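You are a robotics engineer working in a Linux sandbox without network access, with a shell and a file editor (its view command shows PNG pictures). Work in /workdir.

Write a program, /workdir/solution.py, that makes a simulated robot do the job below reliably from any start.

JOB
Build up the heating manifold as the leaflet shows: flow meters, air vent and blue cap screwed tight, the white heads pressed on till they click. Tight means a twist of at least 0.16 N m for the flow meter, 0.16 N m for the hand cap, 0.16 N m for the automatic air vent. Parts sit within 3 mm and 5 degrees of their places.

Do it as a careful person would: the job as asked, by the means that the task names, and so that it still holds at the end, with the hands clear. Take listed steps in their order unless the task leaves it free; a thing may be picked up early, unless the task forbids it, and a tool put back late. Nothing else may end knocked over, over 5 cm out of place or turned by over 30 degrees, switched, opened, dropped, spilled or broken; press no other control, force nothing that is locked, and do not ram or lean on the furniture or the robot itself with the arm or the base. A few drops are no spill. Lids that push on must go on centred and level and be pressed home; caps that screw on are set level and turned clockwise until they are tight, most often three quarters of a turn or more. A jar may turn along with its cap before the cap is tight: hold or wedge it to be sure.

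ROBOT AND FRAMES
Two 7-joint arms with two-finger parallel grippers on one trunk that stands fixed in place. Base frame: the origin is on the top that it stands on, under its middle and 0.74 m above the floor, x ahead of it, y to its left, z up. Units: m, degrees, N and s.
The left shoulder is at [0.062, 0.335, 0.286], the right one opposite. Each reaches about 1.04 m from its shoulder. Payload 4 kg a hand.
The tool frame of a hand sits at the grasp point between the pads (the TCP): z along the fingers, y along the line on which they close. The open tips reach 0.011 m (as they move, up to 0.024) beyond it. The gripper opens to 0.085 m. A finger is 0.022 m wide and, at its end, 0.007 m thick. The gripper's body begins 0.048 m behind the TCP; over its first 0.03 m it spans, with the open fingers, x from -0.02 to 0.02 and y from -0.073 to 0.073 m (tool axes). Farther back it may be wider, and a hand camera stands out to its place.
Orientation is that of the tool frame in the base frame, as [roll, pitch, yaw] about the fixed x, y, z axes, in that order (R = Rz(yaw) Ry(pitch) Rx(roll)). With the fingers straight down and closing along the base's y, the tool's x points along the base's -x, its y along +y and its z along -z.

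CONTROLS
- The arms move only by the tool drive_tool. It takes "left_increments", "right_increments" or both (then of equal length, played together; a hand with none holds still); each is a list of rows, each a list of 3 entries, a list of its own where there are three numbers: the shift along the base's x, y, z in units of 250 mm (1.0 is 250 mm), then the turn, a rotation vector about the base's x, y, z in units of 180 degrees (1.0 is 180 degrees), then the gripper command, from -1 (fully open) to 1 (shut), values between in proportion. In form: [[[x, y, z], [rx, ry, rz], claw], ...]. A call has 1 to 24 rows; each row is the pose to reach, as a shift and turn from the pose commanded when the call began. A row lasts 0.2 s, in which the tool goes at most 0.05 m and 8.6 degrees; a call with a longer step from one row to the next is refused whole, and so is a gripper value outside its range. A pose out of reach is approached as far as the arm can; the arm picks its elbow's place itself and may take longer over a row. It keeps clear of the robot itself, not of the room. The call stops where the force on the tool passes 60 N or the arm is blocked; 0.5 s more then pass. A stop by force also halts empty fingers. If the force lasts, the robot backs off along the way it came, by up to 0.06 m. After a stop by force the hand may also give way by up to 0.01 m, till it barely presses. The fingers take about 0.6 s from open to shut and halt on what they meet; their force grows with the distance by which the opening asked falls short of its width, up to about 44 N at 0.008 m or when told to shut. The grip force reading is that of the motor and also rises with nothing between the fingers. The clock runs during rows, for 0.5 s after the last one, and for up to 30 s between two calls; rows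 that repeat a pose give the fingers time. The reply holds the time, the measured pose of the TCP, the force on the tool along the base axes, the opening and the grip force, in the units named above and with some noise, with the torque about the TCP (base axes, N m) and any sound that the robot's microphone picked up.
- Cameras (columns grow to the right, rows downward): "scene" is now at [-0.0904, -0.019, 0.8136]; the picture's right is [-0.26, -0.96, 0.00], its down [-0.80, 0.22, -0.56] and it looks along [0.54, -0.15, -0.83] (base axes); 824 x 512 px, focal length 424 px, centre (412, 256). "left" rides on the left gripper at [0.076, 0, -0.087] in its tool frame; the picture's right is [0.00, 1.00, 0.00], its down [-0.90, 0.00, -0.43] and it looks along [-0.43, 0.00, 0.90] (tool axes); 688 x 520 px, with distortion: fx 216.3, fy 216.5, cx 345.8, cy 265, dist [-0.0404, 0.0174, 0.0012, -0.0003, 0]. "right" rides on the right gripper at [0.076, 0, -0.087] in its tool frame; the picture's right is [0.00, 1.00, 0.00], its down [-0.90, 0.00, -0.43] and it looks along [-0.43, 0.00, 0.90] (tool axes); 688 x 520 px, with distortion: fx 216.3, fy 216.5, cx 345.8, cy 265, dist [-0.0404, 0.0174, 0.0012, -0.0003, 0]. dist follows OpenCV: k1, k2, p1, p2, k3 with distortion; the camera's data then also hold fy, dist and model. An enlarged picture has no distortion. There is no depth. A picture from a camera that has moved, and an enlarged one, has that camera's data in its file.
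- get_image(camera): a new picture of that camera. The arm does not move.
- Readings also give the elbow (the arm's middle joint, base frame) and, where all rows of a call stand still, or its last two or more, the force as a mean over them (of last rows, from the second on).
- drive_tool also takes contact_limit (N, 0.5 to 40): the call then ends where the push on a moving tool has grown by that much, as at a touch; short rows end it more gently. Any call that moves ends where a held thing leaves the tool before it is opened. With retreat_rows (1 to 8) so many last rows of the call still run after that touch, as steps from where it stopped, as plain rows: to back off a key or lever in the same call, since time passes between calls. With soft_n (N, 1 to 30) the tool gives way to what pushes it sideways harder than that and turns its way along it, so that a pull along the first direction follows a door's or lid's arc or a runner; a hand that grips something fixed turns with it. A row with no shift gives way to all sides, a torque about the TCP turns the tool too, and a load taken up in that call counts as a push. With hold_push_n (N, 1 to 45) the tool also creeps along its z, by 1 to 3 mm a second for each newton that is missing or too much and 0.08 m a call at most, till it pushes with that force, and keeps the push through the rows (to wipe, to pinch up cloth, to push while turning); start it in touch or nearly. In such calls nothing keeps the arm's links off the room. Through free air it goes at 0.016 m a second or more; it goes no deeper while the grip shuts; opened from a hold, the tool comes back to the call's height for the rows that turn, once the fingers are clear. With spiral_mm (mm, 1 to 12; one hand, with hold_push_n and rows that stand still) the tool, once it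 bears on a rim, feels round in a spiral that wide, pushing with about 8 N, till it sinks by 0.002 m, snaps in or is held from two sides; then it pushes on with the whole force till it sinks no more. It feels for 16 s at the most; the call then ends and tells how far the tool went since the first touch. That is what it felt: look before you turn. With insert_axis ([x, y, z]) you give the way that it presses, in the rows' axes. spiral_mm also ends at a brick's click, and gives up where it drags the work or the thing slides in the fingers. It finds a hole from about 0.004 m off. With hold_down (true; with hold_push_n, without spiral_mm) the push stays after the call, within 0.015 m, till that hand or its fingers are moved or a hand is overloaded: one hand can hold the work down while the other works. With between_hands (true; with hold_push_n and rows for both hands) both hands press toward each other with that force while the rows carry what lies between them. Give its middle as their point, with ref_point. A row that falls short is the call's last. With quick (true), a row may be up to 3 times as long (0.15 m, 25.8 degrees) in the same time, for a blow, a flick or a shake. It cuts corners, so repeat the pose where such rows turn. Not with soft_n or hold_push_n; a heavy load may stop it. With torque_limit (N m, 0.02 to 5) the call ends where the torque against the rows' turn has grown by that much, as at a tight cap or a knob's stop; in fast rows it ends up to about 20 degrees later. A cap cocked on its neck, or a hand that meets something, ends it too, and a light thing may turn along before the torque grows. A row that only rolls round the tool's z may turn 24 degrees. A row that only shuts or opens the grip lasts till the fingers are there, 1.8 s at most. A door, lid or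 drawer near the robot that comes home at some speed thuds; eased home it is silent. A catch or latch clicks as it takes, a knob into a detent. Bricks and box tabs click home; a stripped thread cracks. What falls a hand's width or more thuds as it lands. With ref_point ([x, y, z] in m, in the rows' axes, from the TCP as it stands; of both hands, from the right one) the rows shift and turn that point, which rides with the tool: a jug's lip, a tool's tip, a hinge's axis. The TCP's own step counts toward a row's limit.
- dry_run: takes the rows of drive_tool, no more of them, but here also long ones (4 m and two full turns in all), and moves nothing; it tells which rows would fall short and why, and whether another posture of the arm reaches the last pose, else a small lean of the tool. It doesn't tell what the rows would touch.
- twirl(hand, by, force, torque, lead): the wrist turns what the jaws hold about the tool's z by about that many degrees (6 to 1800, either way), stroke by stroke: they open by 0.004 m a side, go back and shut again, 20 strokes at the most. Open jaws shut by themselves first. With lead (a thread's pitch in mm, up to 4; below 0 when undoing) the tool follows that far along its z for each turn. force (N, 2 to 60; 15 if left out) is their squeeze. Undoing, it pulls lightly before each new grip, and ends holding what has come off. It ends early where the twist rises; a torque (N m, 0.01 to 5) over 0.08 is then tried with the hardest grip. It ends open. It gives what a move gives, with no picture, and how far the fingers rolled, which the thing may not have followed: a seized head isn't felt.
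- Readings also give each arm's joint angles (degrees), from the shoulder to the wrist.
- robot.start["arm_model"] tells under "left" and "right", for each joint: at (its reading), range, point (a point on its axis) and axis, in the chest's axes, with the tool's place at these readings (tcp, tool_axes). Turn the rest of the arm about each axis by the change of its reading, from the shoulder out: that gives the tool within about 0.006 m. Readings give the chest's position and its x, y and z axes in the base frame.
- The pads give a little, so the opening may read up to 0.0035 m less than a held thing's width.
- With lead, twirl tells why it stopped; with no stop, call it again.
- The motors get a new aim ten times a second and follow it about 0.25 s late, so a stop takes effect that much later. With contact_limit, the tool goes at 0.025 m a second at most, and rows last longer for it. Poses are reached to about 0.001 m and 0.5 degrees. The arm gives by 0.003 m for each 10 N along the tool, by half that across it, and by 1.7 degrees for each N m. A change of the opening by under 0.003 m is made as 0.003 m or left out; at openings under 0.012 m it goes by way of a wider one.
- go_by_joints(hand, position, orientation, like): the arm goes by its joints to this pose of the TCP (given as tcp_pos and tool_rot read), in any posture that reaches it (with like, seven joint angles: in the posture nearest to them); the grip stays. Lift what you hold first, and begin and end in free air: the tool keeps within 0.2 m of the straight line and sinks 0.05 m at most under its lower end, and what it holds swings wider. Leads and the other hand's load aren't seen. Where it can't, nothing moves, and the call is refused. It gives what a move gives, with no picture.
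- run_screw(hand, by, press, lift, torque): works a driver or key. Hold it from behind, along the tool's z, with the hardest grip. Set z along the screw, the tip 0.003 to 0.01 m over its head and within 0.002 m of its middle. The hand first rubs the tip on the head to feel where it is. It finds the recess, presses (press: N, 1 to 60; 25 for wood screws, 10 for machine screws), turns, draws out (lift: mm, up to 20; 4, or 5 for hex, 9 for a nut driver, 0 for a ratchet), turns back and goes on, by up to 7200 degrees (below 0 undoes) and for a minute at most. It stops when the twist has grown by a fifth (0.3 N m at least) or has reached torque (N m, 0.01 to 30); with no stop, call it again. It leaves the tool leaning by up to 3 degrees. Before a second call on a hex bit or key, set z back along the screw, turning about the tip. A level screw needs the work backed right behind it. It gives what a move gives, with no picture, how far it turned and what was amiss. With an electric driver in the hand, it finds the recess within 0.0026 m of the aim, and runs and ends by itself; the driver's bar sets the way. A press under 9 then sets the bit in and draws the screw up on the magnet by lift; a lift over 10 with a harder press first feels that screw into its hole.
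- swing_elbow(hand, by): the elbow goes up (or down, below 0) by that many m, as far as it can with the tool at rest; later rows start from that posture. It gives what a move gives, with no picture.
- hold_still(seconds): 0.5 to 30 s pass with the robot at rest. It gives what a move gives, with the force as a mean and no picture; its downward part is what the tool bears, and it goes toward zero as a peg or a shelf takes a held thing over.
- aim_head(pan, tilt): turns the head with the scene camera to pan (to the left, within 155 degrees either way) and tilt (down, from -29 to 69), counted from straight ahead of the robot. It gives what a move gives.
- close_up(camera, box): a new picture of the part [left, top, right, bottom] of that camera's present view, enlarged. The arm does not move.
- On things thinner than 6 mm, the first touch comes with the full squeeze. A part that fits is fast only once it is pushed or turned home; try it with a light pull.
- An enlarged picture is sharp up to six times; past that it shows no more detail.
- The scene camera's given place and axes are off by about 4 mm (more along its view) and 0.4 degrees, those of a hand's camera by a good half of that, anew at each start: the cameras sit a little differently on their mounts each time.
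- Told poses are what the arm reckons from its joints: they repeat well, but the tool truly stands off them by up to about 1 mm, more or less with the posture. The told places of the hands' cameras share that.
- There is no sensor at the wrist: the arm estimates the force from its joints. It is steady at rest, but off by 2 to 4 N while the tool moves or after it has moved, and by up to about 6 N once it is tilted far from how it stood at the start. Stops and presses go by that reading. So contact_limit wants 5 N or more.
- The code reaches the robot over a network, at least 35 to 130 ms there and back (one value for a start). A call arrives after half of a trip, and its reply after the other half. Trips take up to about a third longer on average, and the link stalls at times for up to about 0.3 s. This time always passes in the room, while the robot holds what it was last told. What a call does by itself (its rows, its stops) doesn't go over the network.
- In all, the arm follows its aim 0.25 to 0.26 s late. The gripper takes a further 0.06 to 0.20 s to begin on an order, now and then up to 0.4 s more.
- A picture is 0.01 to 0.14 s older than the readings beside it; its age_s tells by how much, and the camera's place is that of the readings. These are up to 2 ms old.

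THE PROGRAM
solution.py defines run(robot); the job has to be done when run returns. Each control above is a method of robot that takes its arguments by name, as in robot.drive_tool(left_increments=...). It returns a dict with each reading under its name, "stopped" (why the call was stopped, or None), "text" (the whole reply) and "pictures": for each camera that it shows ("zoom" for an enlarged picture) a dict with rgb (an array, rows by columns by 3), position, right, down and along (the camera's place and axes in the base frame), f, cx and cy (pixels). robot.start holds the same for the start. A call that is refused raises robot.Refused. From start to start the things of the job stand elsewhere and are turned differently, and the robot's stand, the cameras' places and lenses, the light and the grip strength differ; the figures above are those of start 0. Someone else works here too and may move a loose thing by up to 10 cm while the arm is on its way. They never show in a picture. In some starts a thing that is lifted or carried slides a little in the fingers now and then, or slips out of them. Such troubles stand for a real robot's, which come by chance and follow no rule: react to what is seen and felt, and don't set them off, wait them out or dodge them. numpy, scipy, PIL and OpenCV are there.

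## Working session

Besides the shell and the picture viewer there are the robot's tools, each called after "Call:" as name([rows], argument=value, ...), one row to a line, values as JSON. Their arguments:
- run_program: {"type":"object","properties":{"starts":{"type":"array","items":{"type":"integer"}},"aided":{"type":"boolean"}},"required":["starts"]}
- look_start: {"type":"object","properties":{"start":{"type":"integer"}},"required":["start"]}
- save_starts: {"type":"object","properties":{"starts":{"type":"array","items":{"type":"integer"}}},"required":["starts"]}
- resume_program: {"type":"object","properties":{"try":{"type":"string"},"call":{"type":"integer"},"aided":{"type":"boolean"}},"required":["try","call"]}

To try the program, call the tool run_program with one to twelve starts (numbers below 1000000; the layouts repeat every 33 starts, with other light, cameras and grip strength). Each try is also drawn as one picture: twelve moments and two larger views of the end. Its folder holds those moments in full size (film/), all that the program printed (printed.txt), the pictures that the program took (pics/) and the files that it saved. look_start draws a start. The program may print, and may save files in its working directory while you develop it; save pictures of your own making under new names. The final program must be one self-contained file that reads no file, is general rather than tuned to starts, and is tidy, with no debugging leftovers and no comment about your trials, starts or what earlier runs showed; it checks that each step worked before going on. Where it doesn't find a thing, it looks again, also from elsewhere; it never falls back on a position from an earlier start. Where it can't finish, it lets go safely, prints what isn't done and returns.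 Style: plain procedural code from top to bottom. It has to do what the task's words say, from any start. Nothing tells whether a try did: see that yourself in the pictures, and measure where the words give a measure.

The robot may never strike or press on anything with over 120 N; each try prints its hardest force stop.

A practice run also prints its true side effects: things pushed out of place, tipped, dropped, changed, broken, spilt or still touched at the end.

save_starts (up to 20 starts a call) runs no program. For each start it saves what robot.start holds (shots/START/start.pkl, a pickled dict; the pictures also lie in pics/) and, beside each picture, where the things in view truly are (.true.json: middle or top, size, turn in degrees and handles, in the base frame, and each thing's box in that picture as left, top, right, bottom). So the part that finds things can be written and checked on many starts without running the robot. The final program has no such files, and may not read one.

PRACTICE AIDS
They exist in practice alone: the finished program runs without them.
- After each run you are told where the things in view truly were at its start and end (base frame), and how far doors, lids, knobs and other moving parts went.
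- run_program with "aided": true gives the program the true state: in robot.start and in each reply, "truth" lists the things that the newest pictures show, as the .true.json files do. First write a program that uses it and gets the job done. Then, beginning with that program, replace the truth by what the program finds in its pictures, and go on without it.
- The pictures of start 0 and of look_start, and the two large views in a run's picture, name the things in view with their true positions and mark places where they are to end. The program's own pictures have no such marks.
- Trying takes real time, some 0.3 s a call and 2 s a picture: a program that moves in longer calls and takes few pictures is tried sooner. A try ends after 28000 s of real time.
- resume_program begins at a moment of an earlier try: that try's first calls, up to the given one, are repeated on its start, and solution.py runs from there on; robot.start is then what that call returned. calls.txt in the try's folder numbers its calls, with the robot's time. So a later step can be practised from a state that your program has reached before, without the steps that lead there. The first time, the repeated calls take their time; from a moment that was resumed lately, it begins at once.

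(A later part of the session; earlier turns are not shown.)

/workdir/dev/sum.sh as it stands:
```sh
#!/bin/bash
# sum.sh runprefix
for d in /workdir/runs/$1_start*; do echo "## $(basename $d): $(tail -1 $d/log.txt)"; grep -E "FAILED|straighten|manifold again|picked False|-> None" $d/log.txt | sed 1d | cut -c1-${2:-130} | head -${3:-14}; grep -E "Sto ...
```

Call:
run_program(starts=[0,1,7,14], aided=true)

```text
start 0: the program ran to its end; ended at 1419 s after 571 calls; force stops 1, the hardest at 60 N; side effects: none; picture: runs/031_start0/film.png
truly, at the start (base frame, m): heating manifold middle [0.524, -0.12, 0.053], turned 0.0 degrees; seat bush middle [0.683, -0.244, 0.009], turned 21.0 degrees; lock ring middle [0.301, -0.26, 0.006], turned 93.0 degrees; valve insert middle [0.319, -0.208, 0.011], turned -141.0 degrees; seat bush middle [0.333, -0.17, 0.009], turned 144.0 degrees; lock ring middle [0.364, -0.316, 0.006], turned 46.0 degrees; valve insert middle [0.443, -0.349, 0.011], turned 58.0 degrees; seat bush middle [0.726, -0.36, 0.009], turned -56.0 degrees; lock ring middle [0.551, -0.234, 0.006], turned 4.0 degrees; valve insert middle [0.729, -0.297, 0.011], turned -27.0 degrees; dial thermometer middle [0.787, -0.206, 0.013], turned -10.0 degrees; flow meter middle [0.479, -0.264, 0.013], turned 131.0 degrees; flow meter middle [0.272, -0.104, 0.013], turned -146.0 degrees; flow meter middle [0.568, -0.341, 0.013], turned 7.0 degrees; actuator head middle [0.399, -0.241, 0.019], turned 69.0 degrees; actuator head middle [0.722, -0.112, 0.019], turned 48.0 degrees
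truly, at the end (base frame, m): heating manifold middle [0.524, -0.121, 0.053], turned 0.0 degrees; seat bush middle [0.461, -0.081, 0.098], turned 22.0 degrees; lock ring middle [0.576, -0.082, 0.123], turned 81.0 degrees; valve insert middle [0.576, -0.162, 0.073], turned -135.0 degrees; seat bush middle [0.577, -0.081, 0.098], turned 144.0 degrees; lock ring middle [0.518, -0.082, 0.123], turned 51.0 degrees; valve insert middle [0.46, -0.162, 0.073], turned 61.0 degrees; seat bush middle [0.519, -0.081, 0.098], turned -50.0 degrees; lock ring middle [0.46, -0.081, 0.123], turned 1.0 degrees; valve insert middle [0.518, -0.161, 0.073], turned -27.0 degrees; dial thermometer middle [0.634, -0.162, 0.078], turned 37.0 degrees; flow meter middle [0.46, -0.081, 0.126], turned -95.0 degrees; flow meter middle [0.576, -0.081, 0.126], turned -73.0 degrees; flow meter middle [0.518, -0.081, 0.126], turned -49.0 degrees; actuator head middle [0.46, -0.161, 0.097], turned -71.0 degrees; actuator head middle [0.577, -0.161, 0.097], turned -85.0 degrees

start 1: the program ran to its end; ended at 1544 s after 638 calls; force stops 0; side effects: none; picture: runs/031_start1/film.png
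truly, at the start (base frame, m): heating manifold middle [0.52, -0.134, 0.053], turned -3.0 degrees; seat bush middle [0.456, -0.321, 0.009], turned 164.0 degrees; lock ring middle [0.337, -0.137, 0.006], turned -20.0 degrees; valve insert middle [0.58, -0.318, 0.011], turned 153.0 degrees; seat bush middle [0.581, -0.265, 0.009], turned -75.0 degrees; lock ring middle [0.736, -0.325, 0.006], turned -178.0 degrees; valve insert middle [0.697, -0.196, 0.011], turned -110.0 degrees; lock ring middle [0.336, -0.297, 0.006], turned 72.0 degrees; valve insert middle [0.418, -0.309, 0.011], turned 46.0 degrees; dial thermometer middle [0.759, -0.059, 0.016], turned -42.0 degrees; flow meter middle [0.286, -0.083, 0.013], turned -170.0 degrees; flow meter middle [0.255, -0.32, 0.013], turned -106.0 degrees; flow meter middle [0.33, -0.198, 0.013], turned 33.0 degrees; actuator head middle [0.511, -0.366, 0.019], turned 7.0 degrees; actuator head middle [0.823, -0.23, 0.019], turned 5.0 degrees; hand cap middle [0.721, -0.253, 0.014], turned 136.0 degrees
truly, at the end (base frame, m): heating manifold middle [0.52, -0.135, 0.053], turned -3.0 degrees; seat bush middle [0.517, -0.095, 0.098], turned 169.0 degrees; lock ring middle [0.516, -0.095, 0.123], turned -17.0 degrees; valve insert middle [0.455, -0.171, 0.073], turned 156.0 degrees; seat bush middle [0.459, -0.091, 0.098], turned -70.0 degrees; lock ring middle [0.458, -0.092, 0.123], turned -173.0 degrees; valve insert middle [0.513, -0.175, 0.073], turned -115.0 degrees; lock ring middle [0.574, -0.099, 0.123], turned 76.0 degrees; valve insert middle [0.57, -0.178, 0.073], turned 36.0 degrees; dial thermometer middle [0.628, -0.181, 0.078], turned -136.0 degrees; flow meter middle [0.516, -0.095, 0.126], turned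 -96.0 degrees; flow meter middle [0.574, -0.098, 0.126], turned 175.0 degrees; flow meter middle [0.458, -0.092, 0.126], turned -78.0 degrees; actuator head middle [0.454, -0.172, 0.097], turned -84.0 degrees; actuator head middle [0.571, -0.177, 0.097], turned -60.0 degrees; hand cap middle [0.512, -0.175, 0.087], turned 141.0 degrees
flow meter on red port 3: the flow meter slipped out
air vent on red port 4: the air vent slipped out

start 7: the program ran to its end; ended at 1387 s after 556 calls; force stops 0; side effects: none; picture: runs/031_start7/film.png
truly, at the start (base frame, m): heating manifold middle [0.508, -0.132, 0.053], turned -5.0 degrees; seat bush middle [0.439, -0.297, 0.009], turned 138.0 degrees; lock ring middle [0.302, -0.122, 0.006], turned -136.0 degrees; valve insert middle [0.696, -0.137, 0.011], turned 100.0 degrees; seat bush middle [0.696, -0.339, 0.009], turned -168.0 degrees; lock ring middle [0.371, -0.317, 0.006], turned -21.0 degrees; valve insert middle [0.483, -0.294, 0.011], turned -28.0 degrees; seat bush middle [0.421, -0.247, 0.009], turned 75.0 degrees; lock ring middle [0.378, -0.254, 0.006], turned -101.0 degrees; valve insert middle [0.785, -0.168, 0.011], turned -121.0 degrees; dial thermometer middle [0.784, -0.064, 0.016], turned -48.0 degrees; flow meter middle [0.616, -0.274, 0.013], turned 170.0 degrees; flow meter middle [0.26, -0.23, 0.013], turned -104.0 degrees; flow meter middle [0.246, -0.327, 0.013], turned -73.0 degrees; actuator head middle [0.696, -0.236, 0.024], turned -11.0 degrees; actuator head middle [0.792, -0.372, 0.019], turned -138.0 degrees
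truly, at the end (base frame, m): heating manifold middle [0.507, -0.134, 0.053], turned -5.0 degrees; seat bush middle [0.506, -0.093, 0.098], turned 142.0 degrees; lock ring middle [0.448, -0.089, 0.123], turned -138.0 degrees; valve insert middle [0.499, -0.173, 0.073], turned 96.0 degrees; seat bush middle [0.563, -0.098, 0.098], turned -170.0 degrees; lock ring middle [0.563, -0.099, 0.123], turned -18.0 degrees; valve insert middle [0.441, -0.168, 0.073], turned -24.0 degrees; seat bush middle [0.448, -0.088, 0.098], turned 77.0 degrees; lock ring middle [0.505, -0.094, 0.123], turned -99.0 degrees; valve insert middle [0.556, -0.178, 0.073], turned -67.0 degrees; dial thermometer middle [0.614, -0.183, 0.078], turned -26.0 degrees; flow meter middle [0.447, -0.088, 0.126], turned -106.0 degrees; flow meter middle [0.505, -0.093, 0.126], turned -35.0 degrees; flow meter middle [0.563, -0.098, 0.126], turned -68.0 degrees; actuator head middle [0.441, -0.168, 0.097], turned -5.0 degrees; actuator head middle [0.557, -0.178, 0.098], turned -103.0 degrees

start 14: the program ran to its end; ended at 1174 s after 502 calls; force stops 0; side effects: none; picture: runs/031_start14/film.png
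truly, at the start (base frame, m): heating manifold middle [0.524, -0.12, 0.053], turned 0.0 degrees; seat bush middle [0.519, -0.349, 0.009], turned -129.0 degrees; lock ring middle [0.256, -0.253, 0.006], turned 92.0 degrees; valve insert middle [0.237, -0.361, 0.011], turned 123.0 degrees; seat bush middle [0.744, -0.076, 0.009], turned -169.0 degrees; lock ring middle [0.363, -0.062, 0.006], turned -95.0 degrees; valve insert middle [0.573, -0.237, 0.011], turned -165.0 degrees; seat bush middle [0.345, -0.213, 0.009], turned -78.0 degrees; lock ring middle [0.563, -0.302, 0.006], turned -72.0 degrees; valve insert middle [0.51, -0.254, 0.011], turned 124.0 degrees; dial thermometer middle [0.635, -0.245, 0.016], turned 179.0 degrees; flow meter middle [0.438, -0.35, 0.013], turned 27.0 degrees; flow meter middle [0.294, -0.112, 0.013], turned -118.0 degrees; flow meter middle [0.315, -0.292, 0.013], turned 130.0 degrees; actuator head middle [0.443, -0.268, 0.019], turned 119.0 degrees; actuator head middle [0.674, -0.31, 0.019], turned -151.0 degrees
truly, at the end (base frame, m): heating manifold middle [0.523, -0.12, 0.053], turned 0.0 degrees; seat bush middle [0.459, -0.08, 0.098], turned -123.0 degrees; lock ring middle [0.517, -0.08, 0.123], turned 118.0 degrees; valve insert middle [0.237, -0.361, 0.011], turned 123.0 degrees; seat bush middle [0.576, -0.08, 0.098], turned 147.0 degrees; lock ring middle [0.363, -0.062, 0.006], turned -95.0 degrees; valve insert middle [0.573, -0.237, 0.011], turned -165.0 degrees; seat bush middle [0.518, -0.08, 0.098], turned -76.0 degrees; lock ring middle [0.459, -0.08, 0.123], turned -68.0 degrees; valve insert middle [0.51, -0.254, 0.011], turned 124.0 degrees; dial thermometer middle [0.635, -0.245, 0.016], turned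 179.0 degrees; flow meter middle [0.459, -0.08, 0.126], turned -38.0 degrees; flow meter middle [0.575, -0.08, 0.126], turned -52.0 degrees; flow meter middle [0.517, -0.08, 0.126], turned -34.0 degrees; actuator head middle [0.443, -0.268, 0.019], turned 119.0 degrees; actuator head middle [0.674, -0.31, 0.019], turned -151.0 degrees
flow meter on red port 3: row 1 steps farther than a row can; nothing moved
lock ring on red port 3: the fingers can't get at the lock ring
lock ring on red port 3: the fingers can't get at the lock ring
lock ring on red port 3: the fingers can't get at the lock ring
lock ring on red port 3: the fingers can't get at the lock ring
lock ring on red port 3: the fingers can't get at the lock ring
lock ring on red port 3: the fingers can't get at the lock ring
lock ring on red port 3: the fingers can't get at the lock ring
lock ring on red port 3: the fingers can't get at the lock ring
Stopped: it did not work in several tries
Not done: lock ring on red port 3
Not done: air vent on red port 4
Not done: valve insert on blue port 1
Not done: valve insert on blue port 2
Not done: valve insert on blue port 3
Not done: hand cap on blue port 2
Not done: actuator head on blue port 1
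Not done: actuator head on blue port 3
Not done: thermometer on blue port 4
```

```bash
cd /workdir; dev/sum.sh 031 130 8
```

```text
## 031_start0: 1419.3 end 17 cpu 89
1012.9 manifold again (array([ 0.5, -0.1,  0. ]), np.float64(-0.5788509944869527))
1415.5 straighten [27.9, 48.3, 24.5, 65.9, -19.3, 69.6, 26.0]
## 031_start1: 1543.6 end 17 cpu 113
 605.0 FAILED the flow meter slipped out call 227 pic 47
 944.8 FAILED the air vent slipped out call 370 pic 78
1539.2 straighten [18.4, 45.8, 7.7, 68.3, -6.1, 66.5, 19.4]
## 031_start14: 1173.9 end 8 cpu 194
 883.9 FAILED the fingers can't get at the lock ring call 344 pic 73
 922.8 FAILED the fingers can't get at the lock ring call 366 pic 83
 963.6 FAILED the fingers can't get at the lock ring call 388 pic 93
1005.0 FAILED the fingers can't get at the lock ring call 410 pic 103
1046.3 FAILED the fingers can't get at the lock ring call 432 pic 113
1086.7 FAILED the fingers can't get at the lock ring call 454 pic 123
1125.2 FAILED the fingers can't get at the lock ring call 476 pic 133
1165.9 FAILED the fingers can't get at the lock ring call 498 pic 143
Stopped: it did not work in several tries
## 031_start7: 1386.7 end 17 cpu 77
1383.2 straighten [17.0, 43.9, 4.2, 72.1, -3.2, 64.2, 17.3]
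```

```bash
cd /workdir; grep -B6 -A4 "60 N\|force on the tool pass\|stopped in row.*force" runs/031_start0/log.txt | cut -c1-200 | head -30; echo; grep -B5 -A3 REFUSED runs/031_start14/log.txt | cut -c1-200; echo; grep -B7 -A2 "slipped" runs/031_start1/log.txt | cut -c1-170
```

```text
1025.7 picked True w 0.016
1027.7 over port True in hand truth-est [-0.  -0.6  0.4] tilt 1/0 pic 77
1027.7    #381 drive contact=7 [ 460.2 -161.5  104.3] F [1.4, 0.8, 1.1] w 0.016 touch 
1031.4    #382 drive hold_pu=30 [ 461.1 -161.1  104.5] F [-6.6, -1.4, 28.6] w 0.016  
1033.5 pushed in False True base-port [ 0.8  0.6 -9. ]
1039.8    #389 drive contact=7 [ 461.  -160.6  107.9] F [1.8, -0.7, 2.6] w 0.0 touch 
1042.7    #390 drive hold_pu=45 [ 463.3 -161.   107.9] F [-0.3, 1.3, 2.5] w 0.0 stopped in row 7 (right hand): the force on the tool passed its limit at 60 N (the reading ['stops so far: 1, the hardes
1044.5    #391 drive  [ 462.6 -161.1  132. ] F [0.3, 0.9, -0.8] w 0.0  ['stops so far: 1, the hardest at 60 N']
1045.4 felt ('valve insert', 'blue', 1) [-0.5 -0.5]
1045.4 == ('valve insert', 'blue', 2) call 391
1045.4    #392 drive  [ 444.2 -161.9  164.7] F [1.4, -1.0, -0.7] w 0.0  ['stops so far: 1, the hardest at 60 N']
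1046.3 port blue 2 origin [ 518.8 -121.8    0. ] truth-est [-0.8  0.8  0. ]
1046.3    #394 drive  [ 654.1 -297.3  104.5] F [0.8, -0.5, 1.0] w 0.0  ['stops so far: 1, the hardest at 60 N']
1049.3 look insert@[-120.   92.] t0 -> insert@[-120.   93.] t0 q0.95 s0.86 truth-est [-0.7  0.5  0. ] tilt 0/0 pic 79
1049.3 grip then None w 16 cost 0.0 margin 13.5 gap 7 lean 0 call 395
1049.3    #396 drive  [ 730.1 -297.7   93. ] F [0.4, -0.1, 0.9] w 0.03  ['stops so far: 1, the hardest at 60 N']
1051.4    #398 drive contact=12 [ 729.2 -297.3   33. ] F [1.6, -0.2, 2.2] w 0.03  ['stops so far: 1, the hardest at 60 N']
1054.5    #399 drive  [ 730.1 -297.4   34.1] F [0.4, -0.8, 3.2] w 0.0155  ['stops so far: 1, the hardest at 60 N']
1056.6    #400 drive  [ 729.7 -297.6   57.3] F [1.7, -0.6, -1.1] w 0.0155  ['stops so far: 1, the hardest at 60 N']
1057.5 picked True w 0.0155
1057.5    #401 drive  [ 518.3 -162.6  135.9] F [0.8, 0.4, 1.4] w 0.0155  ['stops so far: 1, the hardest at 60 N']
1060.0 over port True in hand truth-est [-0.9 -0.4  0.2] tilt 0/0 pic 81
1060.0    #403 drive contact=7 [ 519.  -161.   104.5] F [0.9, 0.6, 2.9] w 0.0155 touch ['stops so far: 1, the hardest at 60 N']
1063.5    #404 drive hold_pu=30 [ 519.5 -160.8  104.2] F [-6.7, -1.3, 30.0] w 0.0155  ['stops so far: 1, the hardest at 60 N']
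1065.8 pushed in False True base-port [ 0.9  1.  -9.9]
1065.8    #405 drive  [ 519.6 -160.8  104.2] F [-0.2, 1.2, 8.0] w 0.0155  ['stops so far: 1, the hardest at 60 N']
1066.5    #406 drive  [ 519.3 -161.   104.2] F [1.2, 2.2, 2.3] w 0.0155  ['stops so far: 1, the hardest at 60 N']
1067.3    #407 drive  [ 519.  -162.2  104.3] F [1.6, 0.6, 1.7] w 0.0256  ['stops so far: 1, the hardest at 60 N']
1068.4    #408 drive  [ 518.5 -162.5  134.1] F [0.4, 0.9, -1.1] w 0.0256  ['stops so far: 1, the hardest at 60 N']
1069.4    #409 drive  [ 519.4 -161.2  133. ] F [0.3, 0.6, 0.7] w 0.0  ['stops so far: 1, the hardest at 60 N']

 576.8 look meter@[-518.  255.] t101 -> meter@[-519.  256.] t101 q0.92 s0.67 truth-est [-0. -1. -0.] tilt 101/101 pic 48
 576.8 grip then 0 w 30 cost 6.9 margin 11.4 gap 7 lean 41 call 227
 585.0    #231 drive contact=12 [ 332.1 -132.8   27.2] F [-0.2, -1.0, -1.3] w 0.0437  
 590.8 picked True w 0.03
 590.8    #234 drive  [ 139.5 -293.2   58.1] F [0.6, 0.5, -1.4] w 0.03  ["right hand out of reach, approached as far as the arm can: row 23 (row 23: the arm would meet the robot's body; short by 0.012
 596.3 REFUSED drive_tool row 1 steps farther than a row can; nothing moved
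 613.1 survey 11 of 12 head@[-407.  121.] t90; head@[-175.   79.] t90; thermometer@[-214.  144.] t0; vent@[-56.  53.] t90; cap@[-79. 233.] t0; ring@[-287.   86.] t0; insert@[-276.  152.] t0; insert@[-
 628.5 port red 3 origin [ 518.2 -118.9    0. ] truth-est [-0.2 -1.1  0. ]
 631.8    #255 drive contact=6 [ 499.1 -357.5   23.7] F [-1.4, 0.2, 3.0] w 0.03 touch 

 579.0 picked True w 0.03
 581.8    #217 drive contact=6 [ 318.1 -199.8   25.4] F [-0.7, -2.6, 0.6] w 0.03 touch 
 586.8 set meter@[-518.  165.] t101
 590.7 look meter@[-518.  165.] t101 -> meter@[-515.  166.] t101 q0.90 s0.68 truth-est [-0.9  0.2 -0. ] tilt 101/101 pic 46
 590.7 grip then 0 w 30 cost 6.5 margin 11.4 gap 7 lean 41 call 221
 599.4    #225 drive contact=12 [ 334.2 -222.6   27.7] F [0.3, 0.4, 1.2] w 0.0444  
 603.9    #227 drive  [ 334.7 -222.6   51.9] F [0.4, -0.2, -1.6] w 0.0 stopped in row 2 (right hand): the held thing left the tool; the commanded pose is now the 
 605.0 FAILED the flow meter slipped out call 227 pic 47
 624.1 survey 12 of 12 vent@[-202.   99.] t90; meter@[-495.  178.] t101; head@[-27. 159.] t90; head@[-339.   23.] t90; cap@[-129.  136.] t0; thermometer@[-91. 329.] t0; r
 642.1 port red 3 origin [ 513.8 -134.7    0. ] truth-est [0.2 0.1 0. ]
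--
 924.8    #360 drive contact=6 [ 640.4 -295.5   40.7] F [0.3, 2.3, -0.5] w 0.0332 touch 
 927.4    #361 drive contact=6 [ 640.2 -295.8   40.7] F [-0.2, 2.2, 0.2] w 0.0332 touch 
 931.1 set vent@[-203.  105.] t0
 934.5 look vent@[-203.  105.] t0 -> vent@[-203.  105.] t0 q0.92 s0.71 - pic 77
 934.5 grip then None w 34 cost 0.0 margin 34.1 gap 7 lean 0 call 365
 939.1    #368 drive contact=12 [ 646.1 -283.5   48.3] F [-0.9, -1.1, 0.6] w 0.0476  
 943.4    #370 drive  [ 646.8 -283.9   74.3] F [-1.5, 0.1, 0.0] w 0.0096 stopped in row 2 (right hand): the held thing left the tool; the commanded pose is now the 
 944.8 FAILED the air vent slipped out call 370 pic 78
 946.0    #372 drive contact=6 [ 646.6 -284.    74.3] F [-1.9, -0.7, -0.7] w 0.0096 touch 
 968.7 survey 8 of 8 head@[-27. 159.] t90; head@[-338.   23.] t90; cap@[-129.  137.] t0; vent@[-204.  105.] t0; thermometer@[-90. 330.] t0; insert@[-153.  193.] t0; inser
```

```bash
cd /workdir && for s in 0 1 7 14; do grep -h "rolled (\|pushed in" runs/031_start$s/log.txt | sed 's/base-port//; s/rolled (150, 10)/R/; s/pushed in/P/; s/False True/ok/' | cut -c8- | tr -s ' ' | tr '\n' ';'; echo;  grep -h "felt" runs/031_start$s/log.txt | sed 's/.*) //' | tr -s ' '| tr '\n' ' '; echo; done; sed -n "/== ('seat bush', 'red', 2/,/== ('seat bush', 'red', 3/p;/== ('actuator head', 'blue', 3/,/== ('therm/p" runs/031_start7/log.txt | cut -c1-150
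```

```text
P ok [ 0.2 1.4 -8.5];P ok [ 1.3 0.9 -6.4];P ok [ 0.1 0.8 -7.8];R sank 0.60 [-1.6 -0.1 -2.8];R sank 0.40 [-0.2 0.5 -2.4];R sank 0.70 [-0.5 0.7 -2.9];P ok [ 0.4 0.3 11.2];P ok [-0.4 0.3 11.7];P ok [-0.3 0.5 11.4];R sank 0.70 [-0.3 0.9 -2.7];P ok [ 0.8 0.6 -9. ];P ok [ 0.9 1. -9.9];P ok [-0.1 0.7 -8.6];R sank 1.00 [-1. 0.3 -3.2];P ok [ 1.1 -0.6 -7.2];P ok [ 1.2 1.7 -7.2];P ok [ 0. 0.3 -18.1];
[8.2 0. ] [10.9 0.1] [9.5 0. ] [0.6 0.6] [0.4 0.4] [0.3 0.3] [0.5 0.2] [0.5 0.3] [0.5 0.2] [-0.6 -0.6] [-0.5 -0.5] [-0.6 -1. ] [-0.6 -0.8] [0.6 0.6] [ 0. -0.2] [1. 0.6] [-0.6 -0.7] 
P ok [ 0.3 1. -8.9];P ok [ 0.5 0.9 -8. ];P ok [ 0.9 0.6 -6.5];R sank 0.70 [-0.9 -0.2 -3.1];R sank 0.80 [-0.5 0.4 -2.9];R sank 0.90 [-0.3 0.6 -3.2];P ok [ 0.1 0. 10.9];P ok [ 0.1 0.5 11.2];P ok [-0.1 0.2 11.2];R sank 0.90 [-0.7 0.3 -0.7];P ok [-0.1 0.7 -9.3];P ok [-0.5 -0. -7.9];P ok [ 0.3 0.1 -8.9];R sank 0.50 [ 0.2 0.6 -2.8];P ok [ 0.3 0.4 -7.3];P ok [ 1.7 0.5 -7.3];P ok [ 0.4 0.3 -18.1];
[8.6 0. ] [9.1 0.2] [11. 0.2] [0.4 0.4] [0.5 0.5] [0.2 0.2] [0.4 0.1] [0.7 0.4] [0.5 0.3] [-0.5 -0.5] [-0.3 -1.3] [-0.3 -1. ] [-0.5 -0.8] [0.4 0.4] [0.7 0. ] [0.9 0.5] [-0.4 -0.5] 
P ok [ 0.3 1. -8.9];P ok [ 0.9 0.9 -9.2];P ok [ 0.1 1. -9. ];R sank 0.60 [-2.1 -1.1 -2.8];R sank 0.70 [-0.6 -0.2 -3.1];R sank 0.90 [-0.5 -0.1 -3. ];P ok [ 0.1 0.4 11.3];P ok [ 0.2 0.3 11.1];P ok [-0.2 0.1 11.2];R sank 0.60 [ 0.1 -0.7 -1.2];P ok [ 0.6 0.7 -9.1];P ok [ 0.4 0.4 -7.4];P ok [ 0.3 0.4 -8.4];R sank 0.30 [-1.5 0.3 -2.3];rolled (-150, 6) sank -0.40 [ 0.3 0.9 -1.9];R sank 0.40 [-1.5 0.5 -2.3];P ok [ 1.7 1. -7.3];P ok [ 1.5 1.1 -7.6];P ok [ 0.2 0.6 -18.4];
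[ 8.3 -0.1] [8. 0.4] [7.9 0.1] [0.4 0.4] [0.4 0.4] [0.3 0.3] [0.4 0.2] [0.4 0.2] [0.4 0.2] [-0.7 -0.7] [-0.3 -1.1] [-0.6 -1. ] [-0.5 -1.3] [0.4 0.4] [1.5 0.2] [1.4 0.4] [-0.5 -0.6] 
P ok [ 0.6 -0.2 -7.9];P ok [ 1.2 -0.1 -8.6];P ok [-0. -0.1 -2.5];R sank 0.70 [ 0.2 -0.4 -2.9];R sank 0.90 [-0.2 -0.6 -3. ];R sank 0.30 [ 0.1 -0.3 -2.8];rolled (-150, 6) sank -0.60 [-0.1 -0.4 -2.2];R sank 1.00 [-0.8 -1.7 -3.4];P ok [-0.1 -0.2 11.1];P ok [ 0.9 0.1 11.3];
[9. 0.3] [8.8 0.4] [15. 0.2] [0.6 0.6] [0.7 0.7] [0.5 0.5] [0.8 0.5] [0.7 0.7] 
 116.2 == ('seat bush', 'red', 2) call 57
 117.3 port red 2 origin [ 502.4 -132.5    0. ] truth-est [-0.4  1.   0. ]
 119.9 look bush@[-411.   92.] t0 -> bush@[-411.   92.] t0 q0.94 s0.86 truth-est [-0.8  0.5  0.5] tilt 0/0 pic 20
 119.9 grip then None w 16 cost 0.3 margin 17.7 gap 7 lean 0 call 61
 123.3    #64 drive contact=12 [ 440.1 -297.2   33. ] F [-0.9, -1.6, -0.5] w 0.03  
 128.8 picked True w 0.0161
 131.4 over port True in hand truth-est [-0.5 -0.3  0. ] tilt 0/0 pic 22
 131.4    #69 drive contact=7 [506.2 -92.3 137.5] F [1.3, -1.4, 1.7] w 0.0161 touch 
 134.3    #70 drive hold_pu=30 [506.8 -91.7 130.1] F [-7.5, -5.9, 29.9] w 0.0161  
 136.5 pushed in False True base-port [ 0.9  0.9 -9.2]
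 143.8    #78 drive contact=7 [506.5 -91.5 137.9] F [-0.1, -0.5, -1.5] w 0.0 touch 
 146.3    #79 drive contact=7 [506.4 -91.5 137.9] F [-0.2, -0.1, -0.2] w 0.0 touch 
 147.5    #80 drive hold_pu=45 [506.5 -91.3 130.3] F [-10.4, -9.3, 45.6] w 0.0  
 152.4 felt ('seat bush', 'red', 2) [8.  0.4]
 152.4 == ('seat bush', 'red', 3) call 83
1257.0 == ('actuator head', 'blue', 3) call 473
1258.2 port blue 3 origin [ 502.2 -134.3    0. ] truth-est [-1.2  0.8  0. ]
1260.8 look head@[-57.  17.] t90 -> head@[-58.  16.] t90 q1.01 s0.78 truth-est [-1.1  0.7  0. ] tilt 90/90 pic 90
1260.8 grip then 90 w 38 cost 7.0 margin 16.3 gap 7 lean 10 call 477
1263.1    #480 drive contact=12 [ 786.5 -378.3   30.8] F [-0.1, -0.5, -0.9] w 0.0523  
1268.6 picked True w 0.0377
1271.7    #484 drive contact=6 [ 624.8 -296.2   30.4] F [-1.2, -0.7, 0.1] w 0.0377 touch 
1277.0 set head@[-218.   90.] t90
1278.5 look head@[-218.   90.] t90 -> head@[-216.   92.] t90 q1.01 s0.73 truth-est [-0.4  0.5  0. ] tilt 90/90 pic 92
1278.5 grip then 0 w 38 cost 6.1 margin 14.0 gap 7 lean 20 call 488
1280.7    #491 drive contact=12 [ 640.5 -299.6   28.7] F [-1.4, -0.9, -1.3] w 0.0511  
1286.7 picked True w 0.0377
1292.3    #495 drive contact=6 [ 630.4 -310.1   31.2] F [-0.7, -0.1, 1.0] w 0.0377 touch 
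1297.6 set head@[-218.   90.] t0
1302.8 look head@[-218.   90.] t0 -> head@[-218.   90.] t0 q1.02 s0.79 truth-est [-0.8  0.6  0. ] tilt 0/0 pic 94
1302.8 grip then None w 38 cost 0.0 margin 32.1 gap 7 lean 0 call 499
1304.6    #502 drive contact=12 [ 633.1 -299.4   44.9] F [0.2, -1.2, 0.0] w 0.0521  
1310.1 picked True w 0.0379
1311.9 over port True in hand truth-est [-0.6 -0.2 -0.3] tilt 0/0 pic 96
1311.9    #507 drive contact=7 [ 557.5 -178.8  123.9] F [0.5, -1.1, 0.8] w 0.0379 touch 
1314.9    #508 drive hold_pu=40 [ 558.2 -178.   117.3] F [-12.2, -3.4, 38.5] w 0.0379  ['heard: snap']
1317.1 pushed in False True base-port [ 1.5  1.1 -7.6]
1324.0    #516 drive contact=7 [ 558.1 -177.9  146.3] F [0.7, -0.1, -0.7] w 0.0 touch 
1326.7    #517 drive hold_pu=45 [ 557.6 -177.5  145.3] F [-15.4, -4.1, 45.6] w 0.0  
1331.6 felt ('actuator head', 'blue', 3) [1.4 0.4]
1331.6 == ('thermometer', 'blue', 4) call 520
```

```bash
cd /workdir; wc -l src/*; ls runs | tail -20; cat dev/build.sh
```

```text
  315 src/m1_model.py
  164 src/m2_motion.py
  192 src/m3_plan.py
   58 src/m4_see.py
  320 src/m5_parts.py
  168 src/m6_find.py
  411 src/m7_job.py
 1628 total
020_start65
021_start0
022_start0
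023_start0
024_start3
025_start0
025_start1
025_start2
025_start4
025_start5
025_start6
026_start0
027_start0
028_start0
029_start0
030_start0
031_start0
031_start1
031_start14
031_start7
#!/bin/bash
cd /workdir; cat src/m[1-9]*.py > solution.py
[ "$1" = dev ] && cat dev/spy.py >> solution.py
[ -n "$2" ] && cat "$2" >> solution.py
python3 -m pyflakes solution.py 2>/dev/null; python3 -c "import ast;ast.parse(open('/workdir/solution.py').read())"
```

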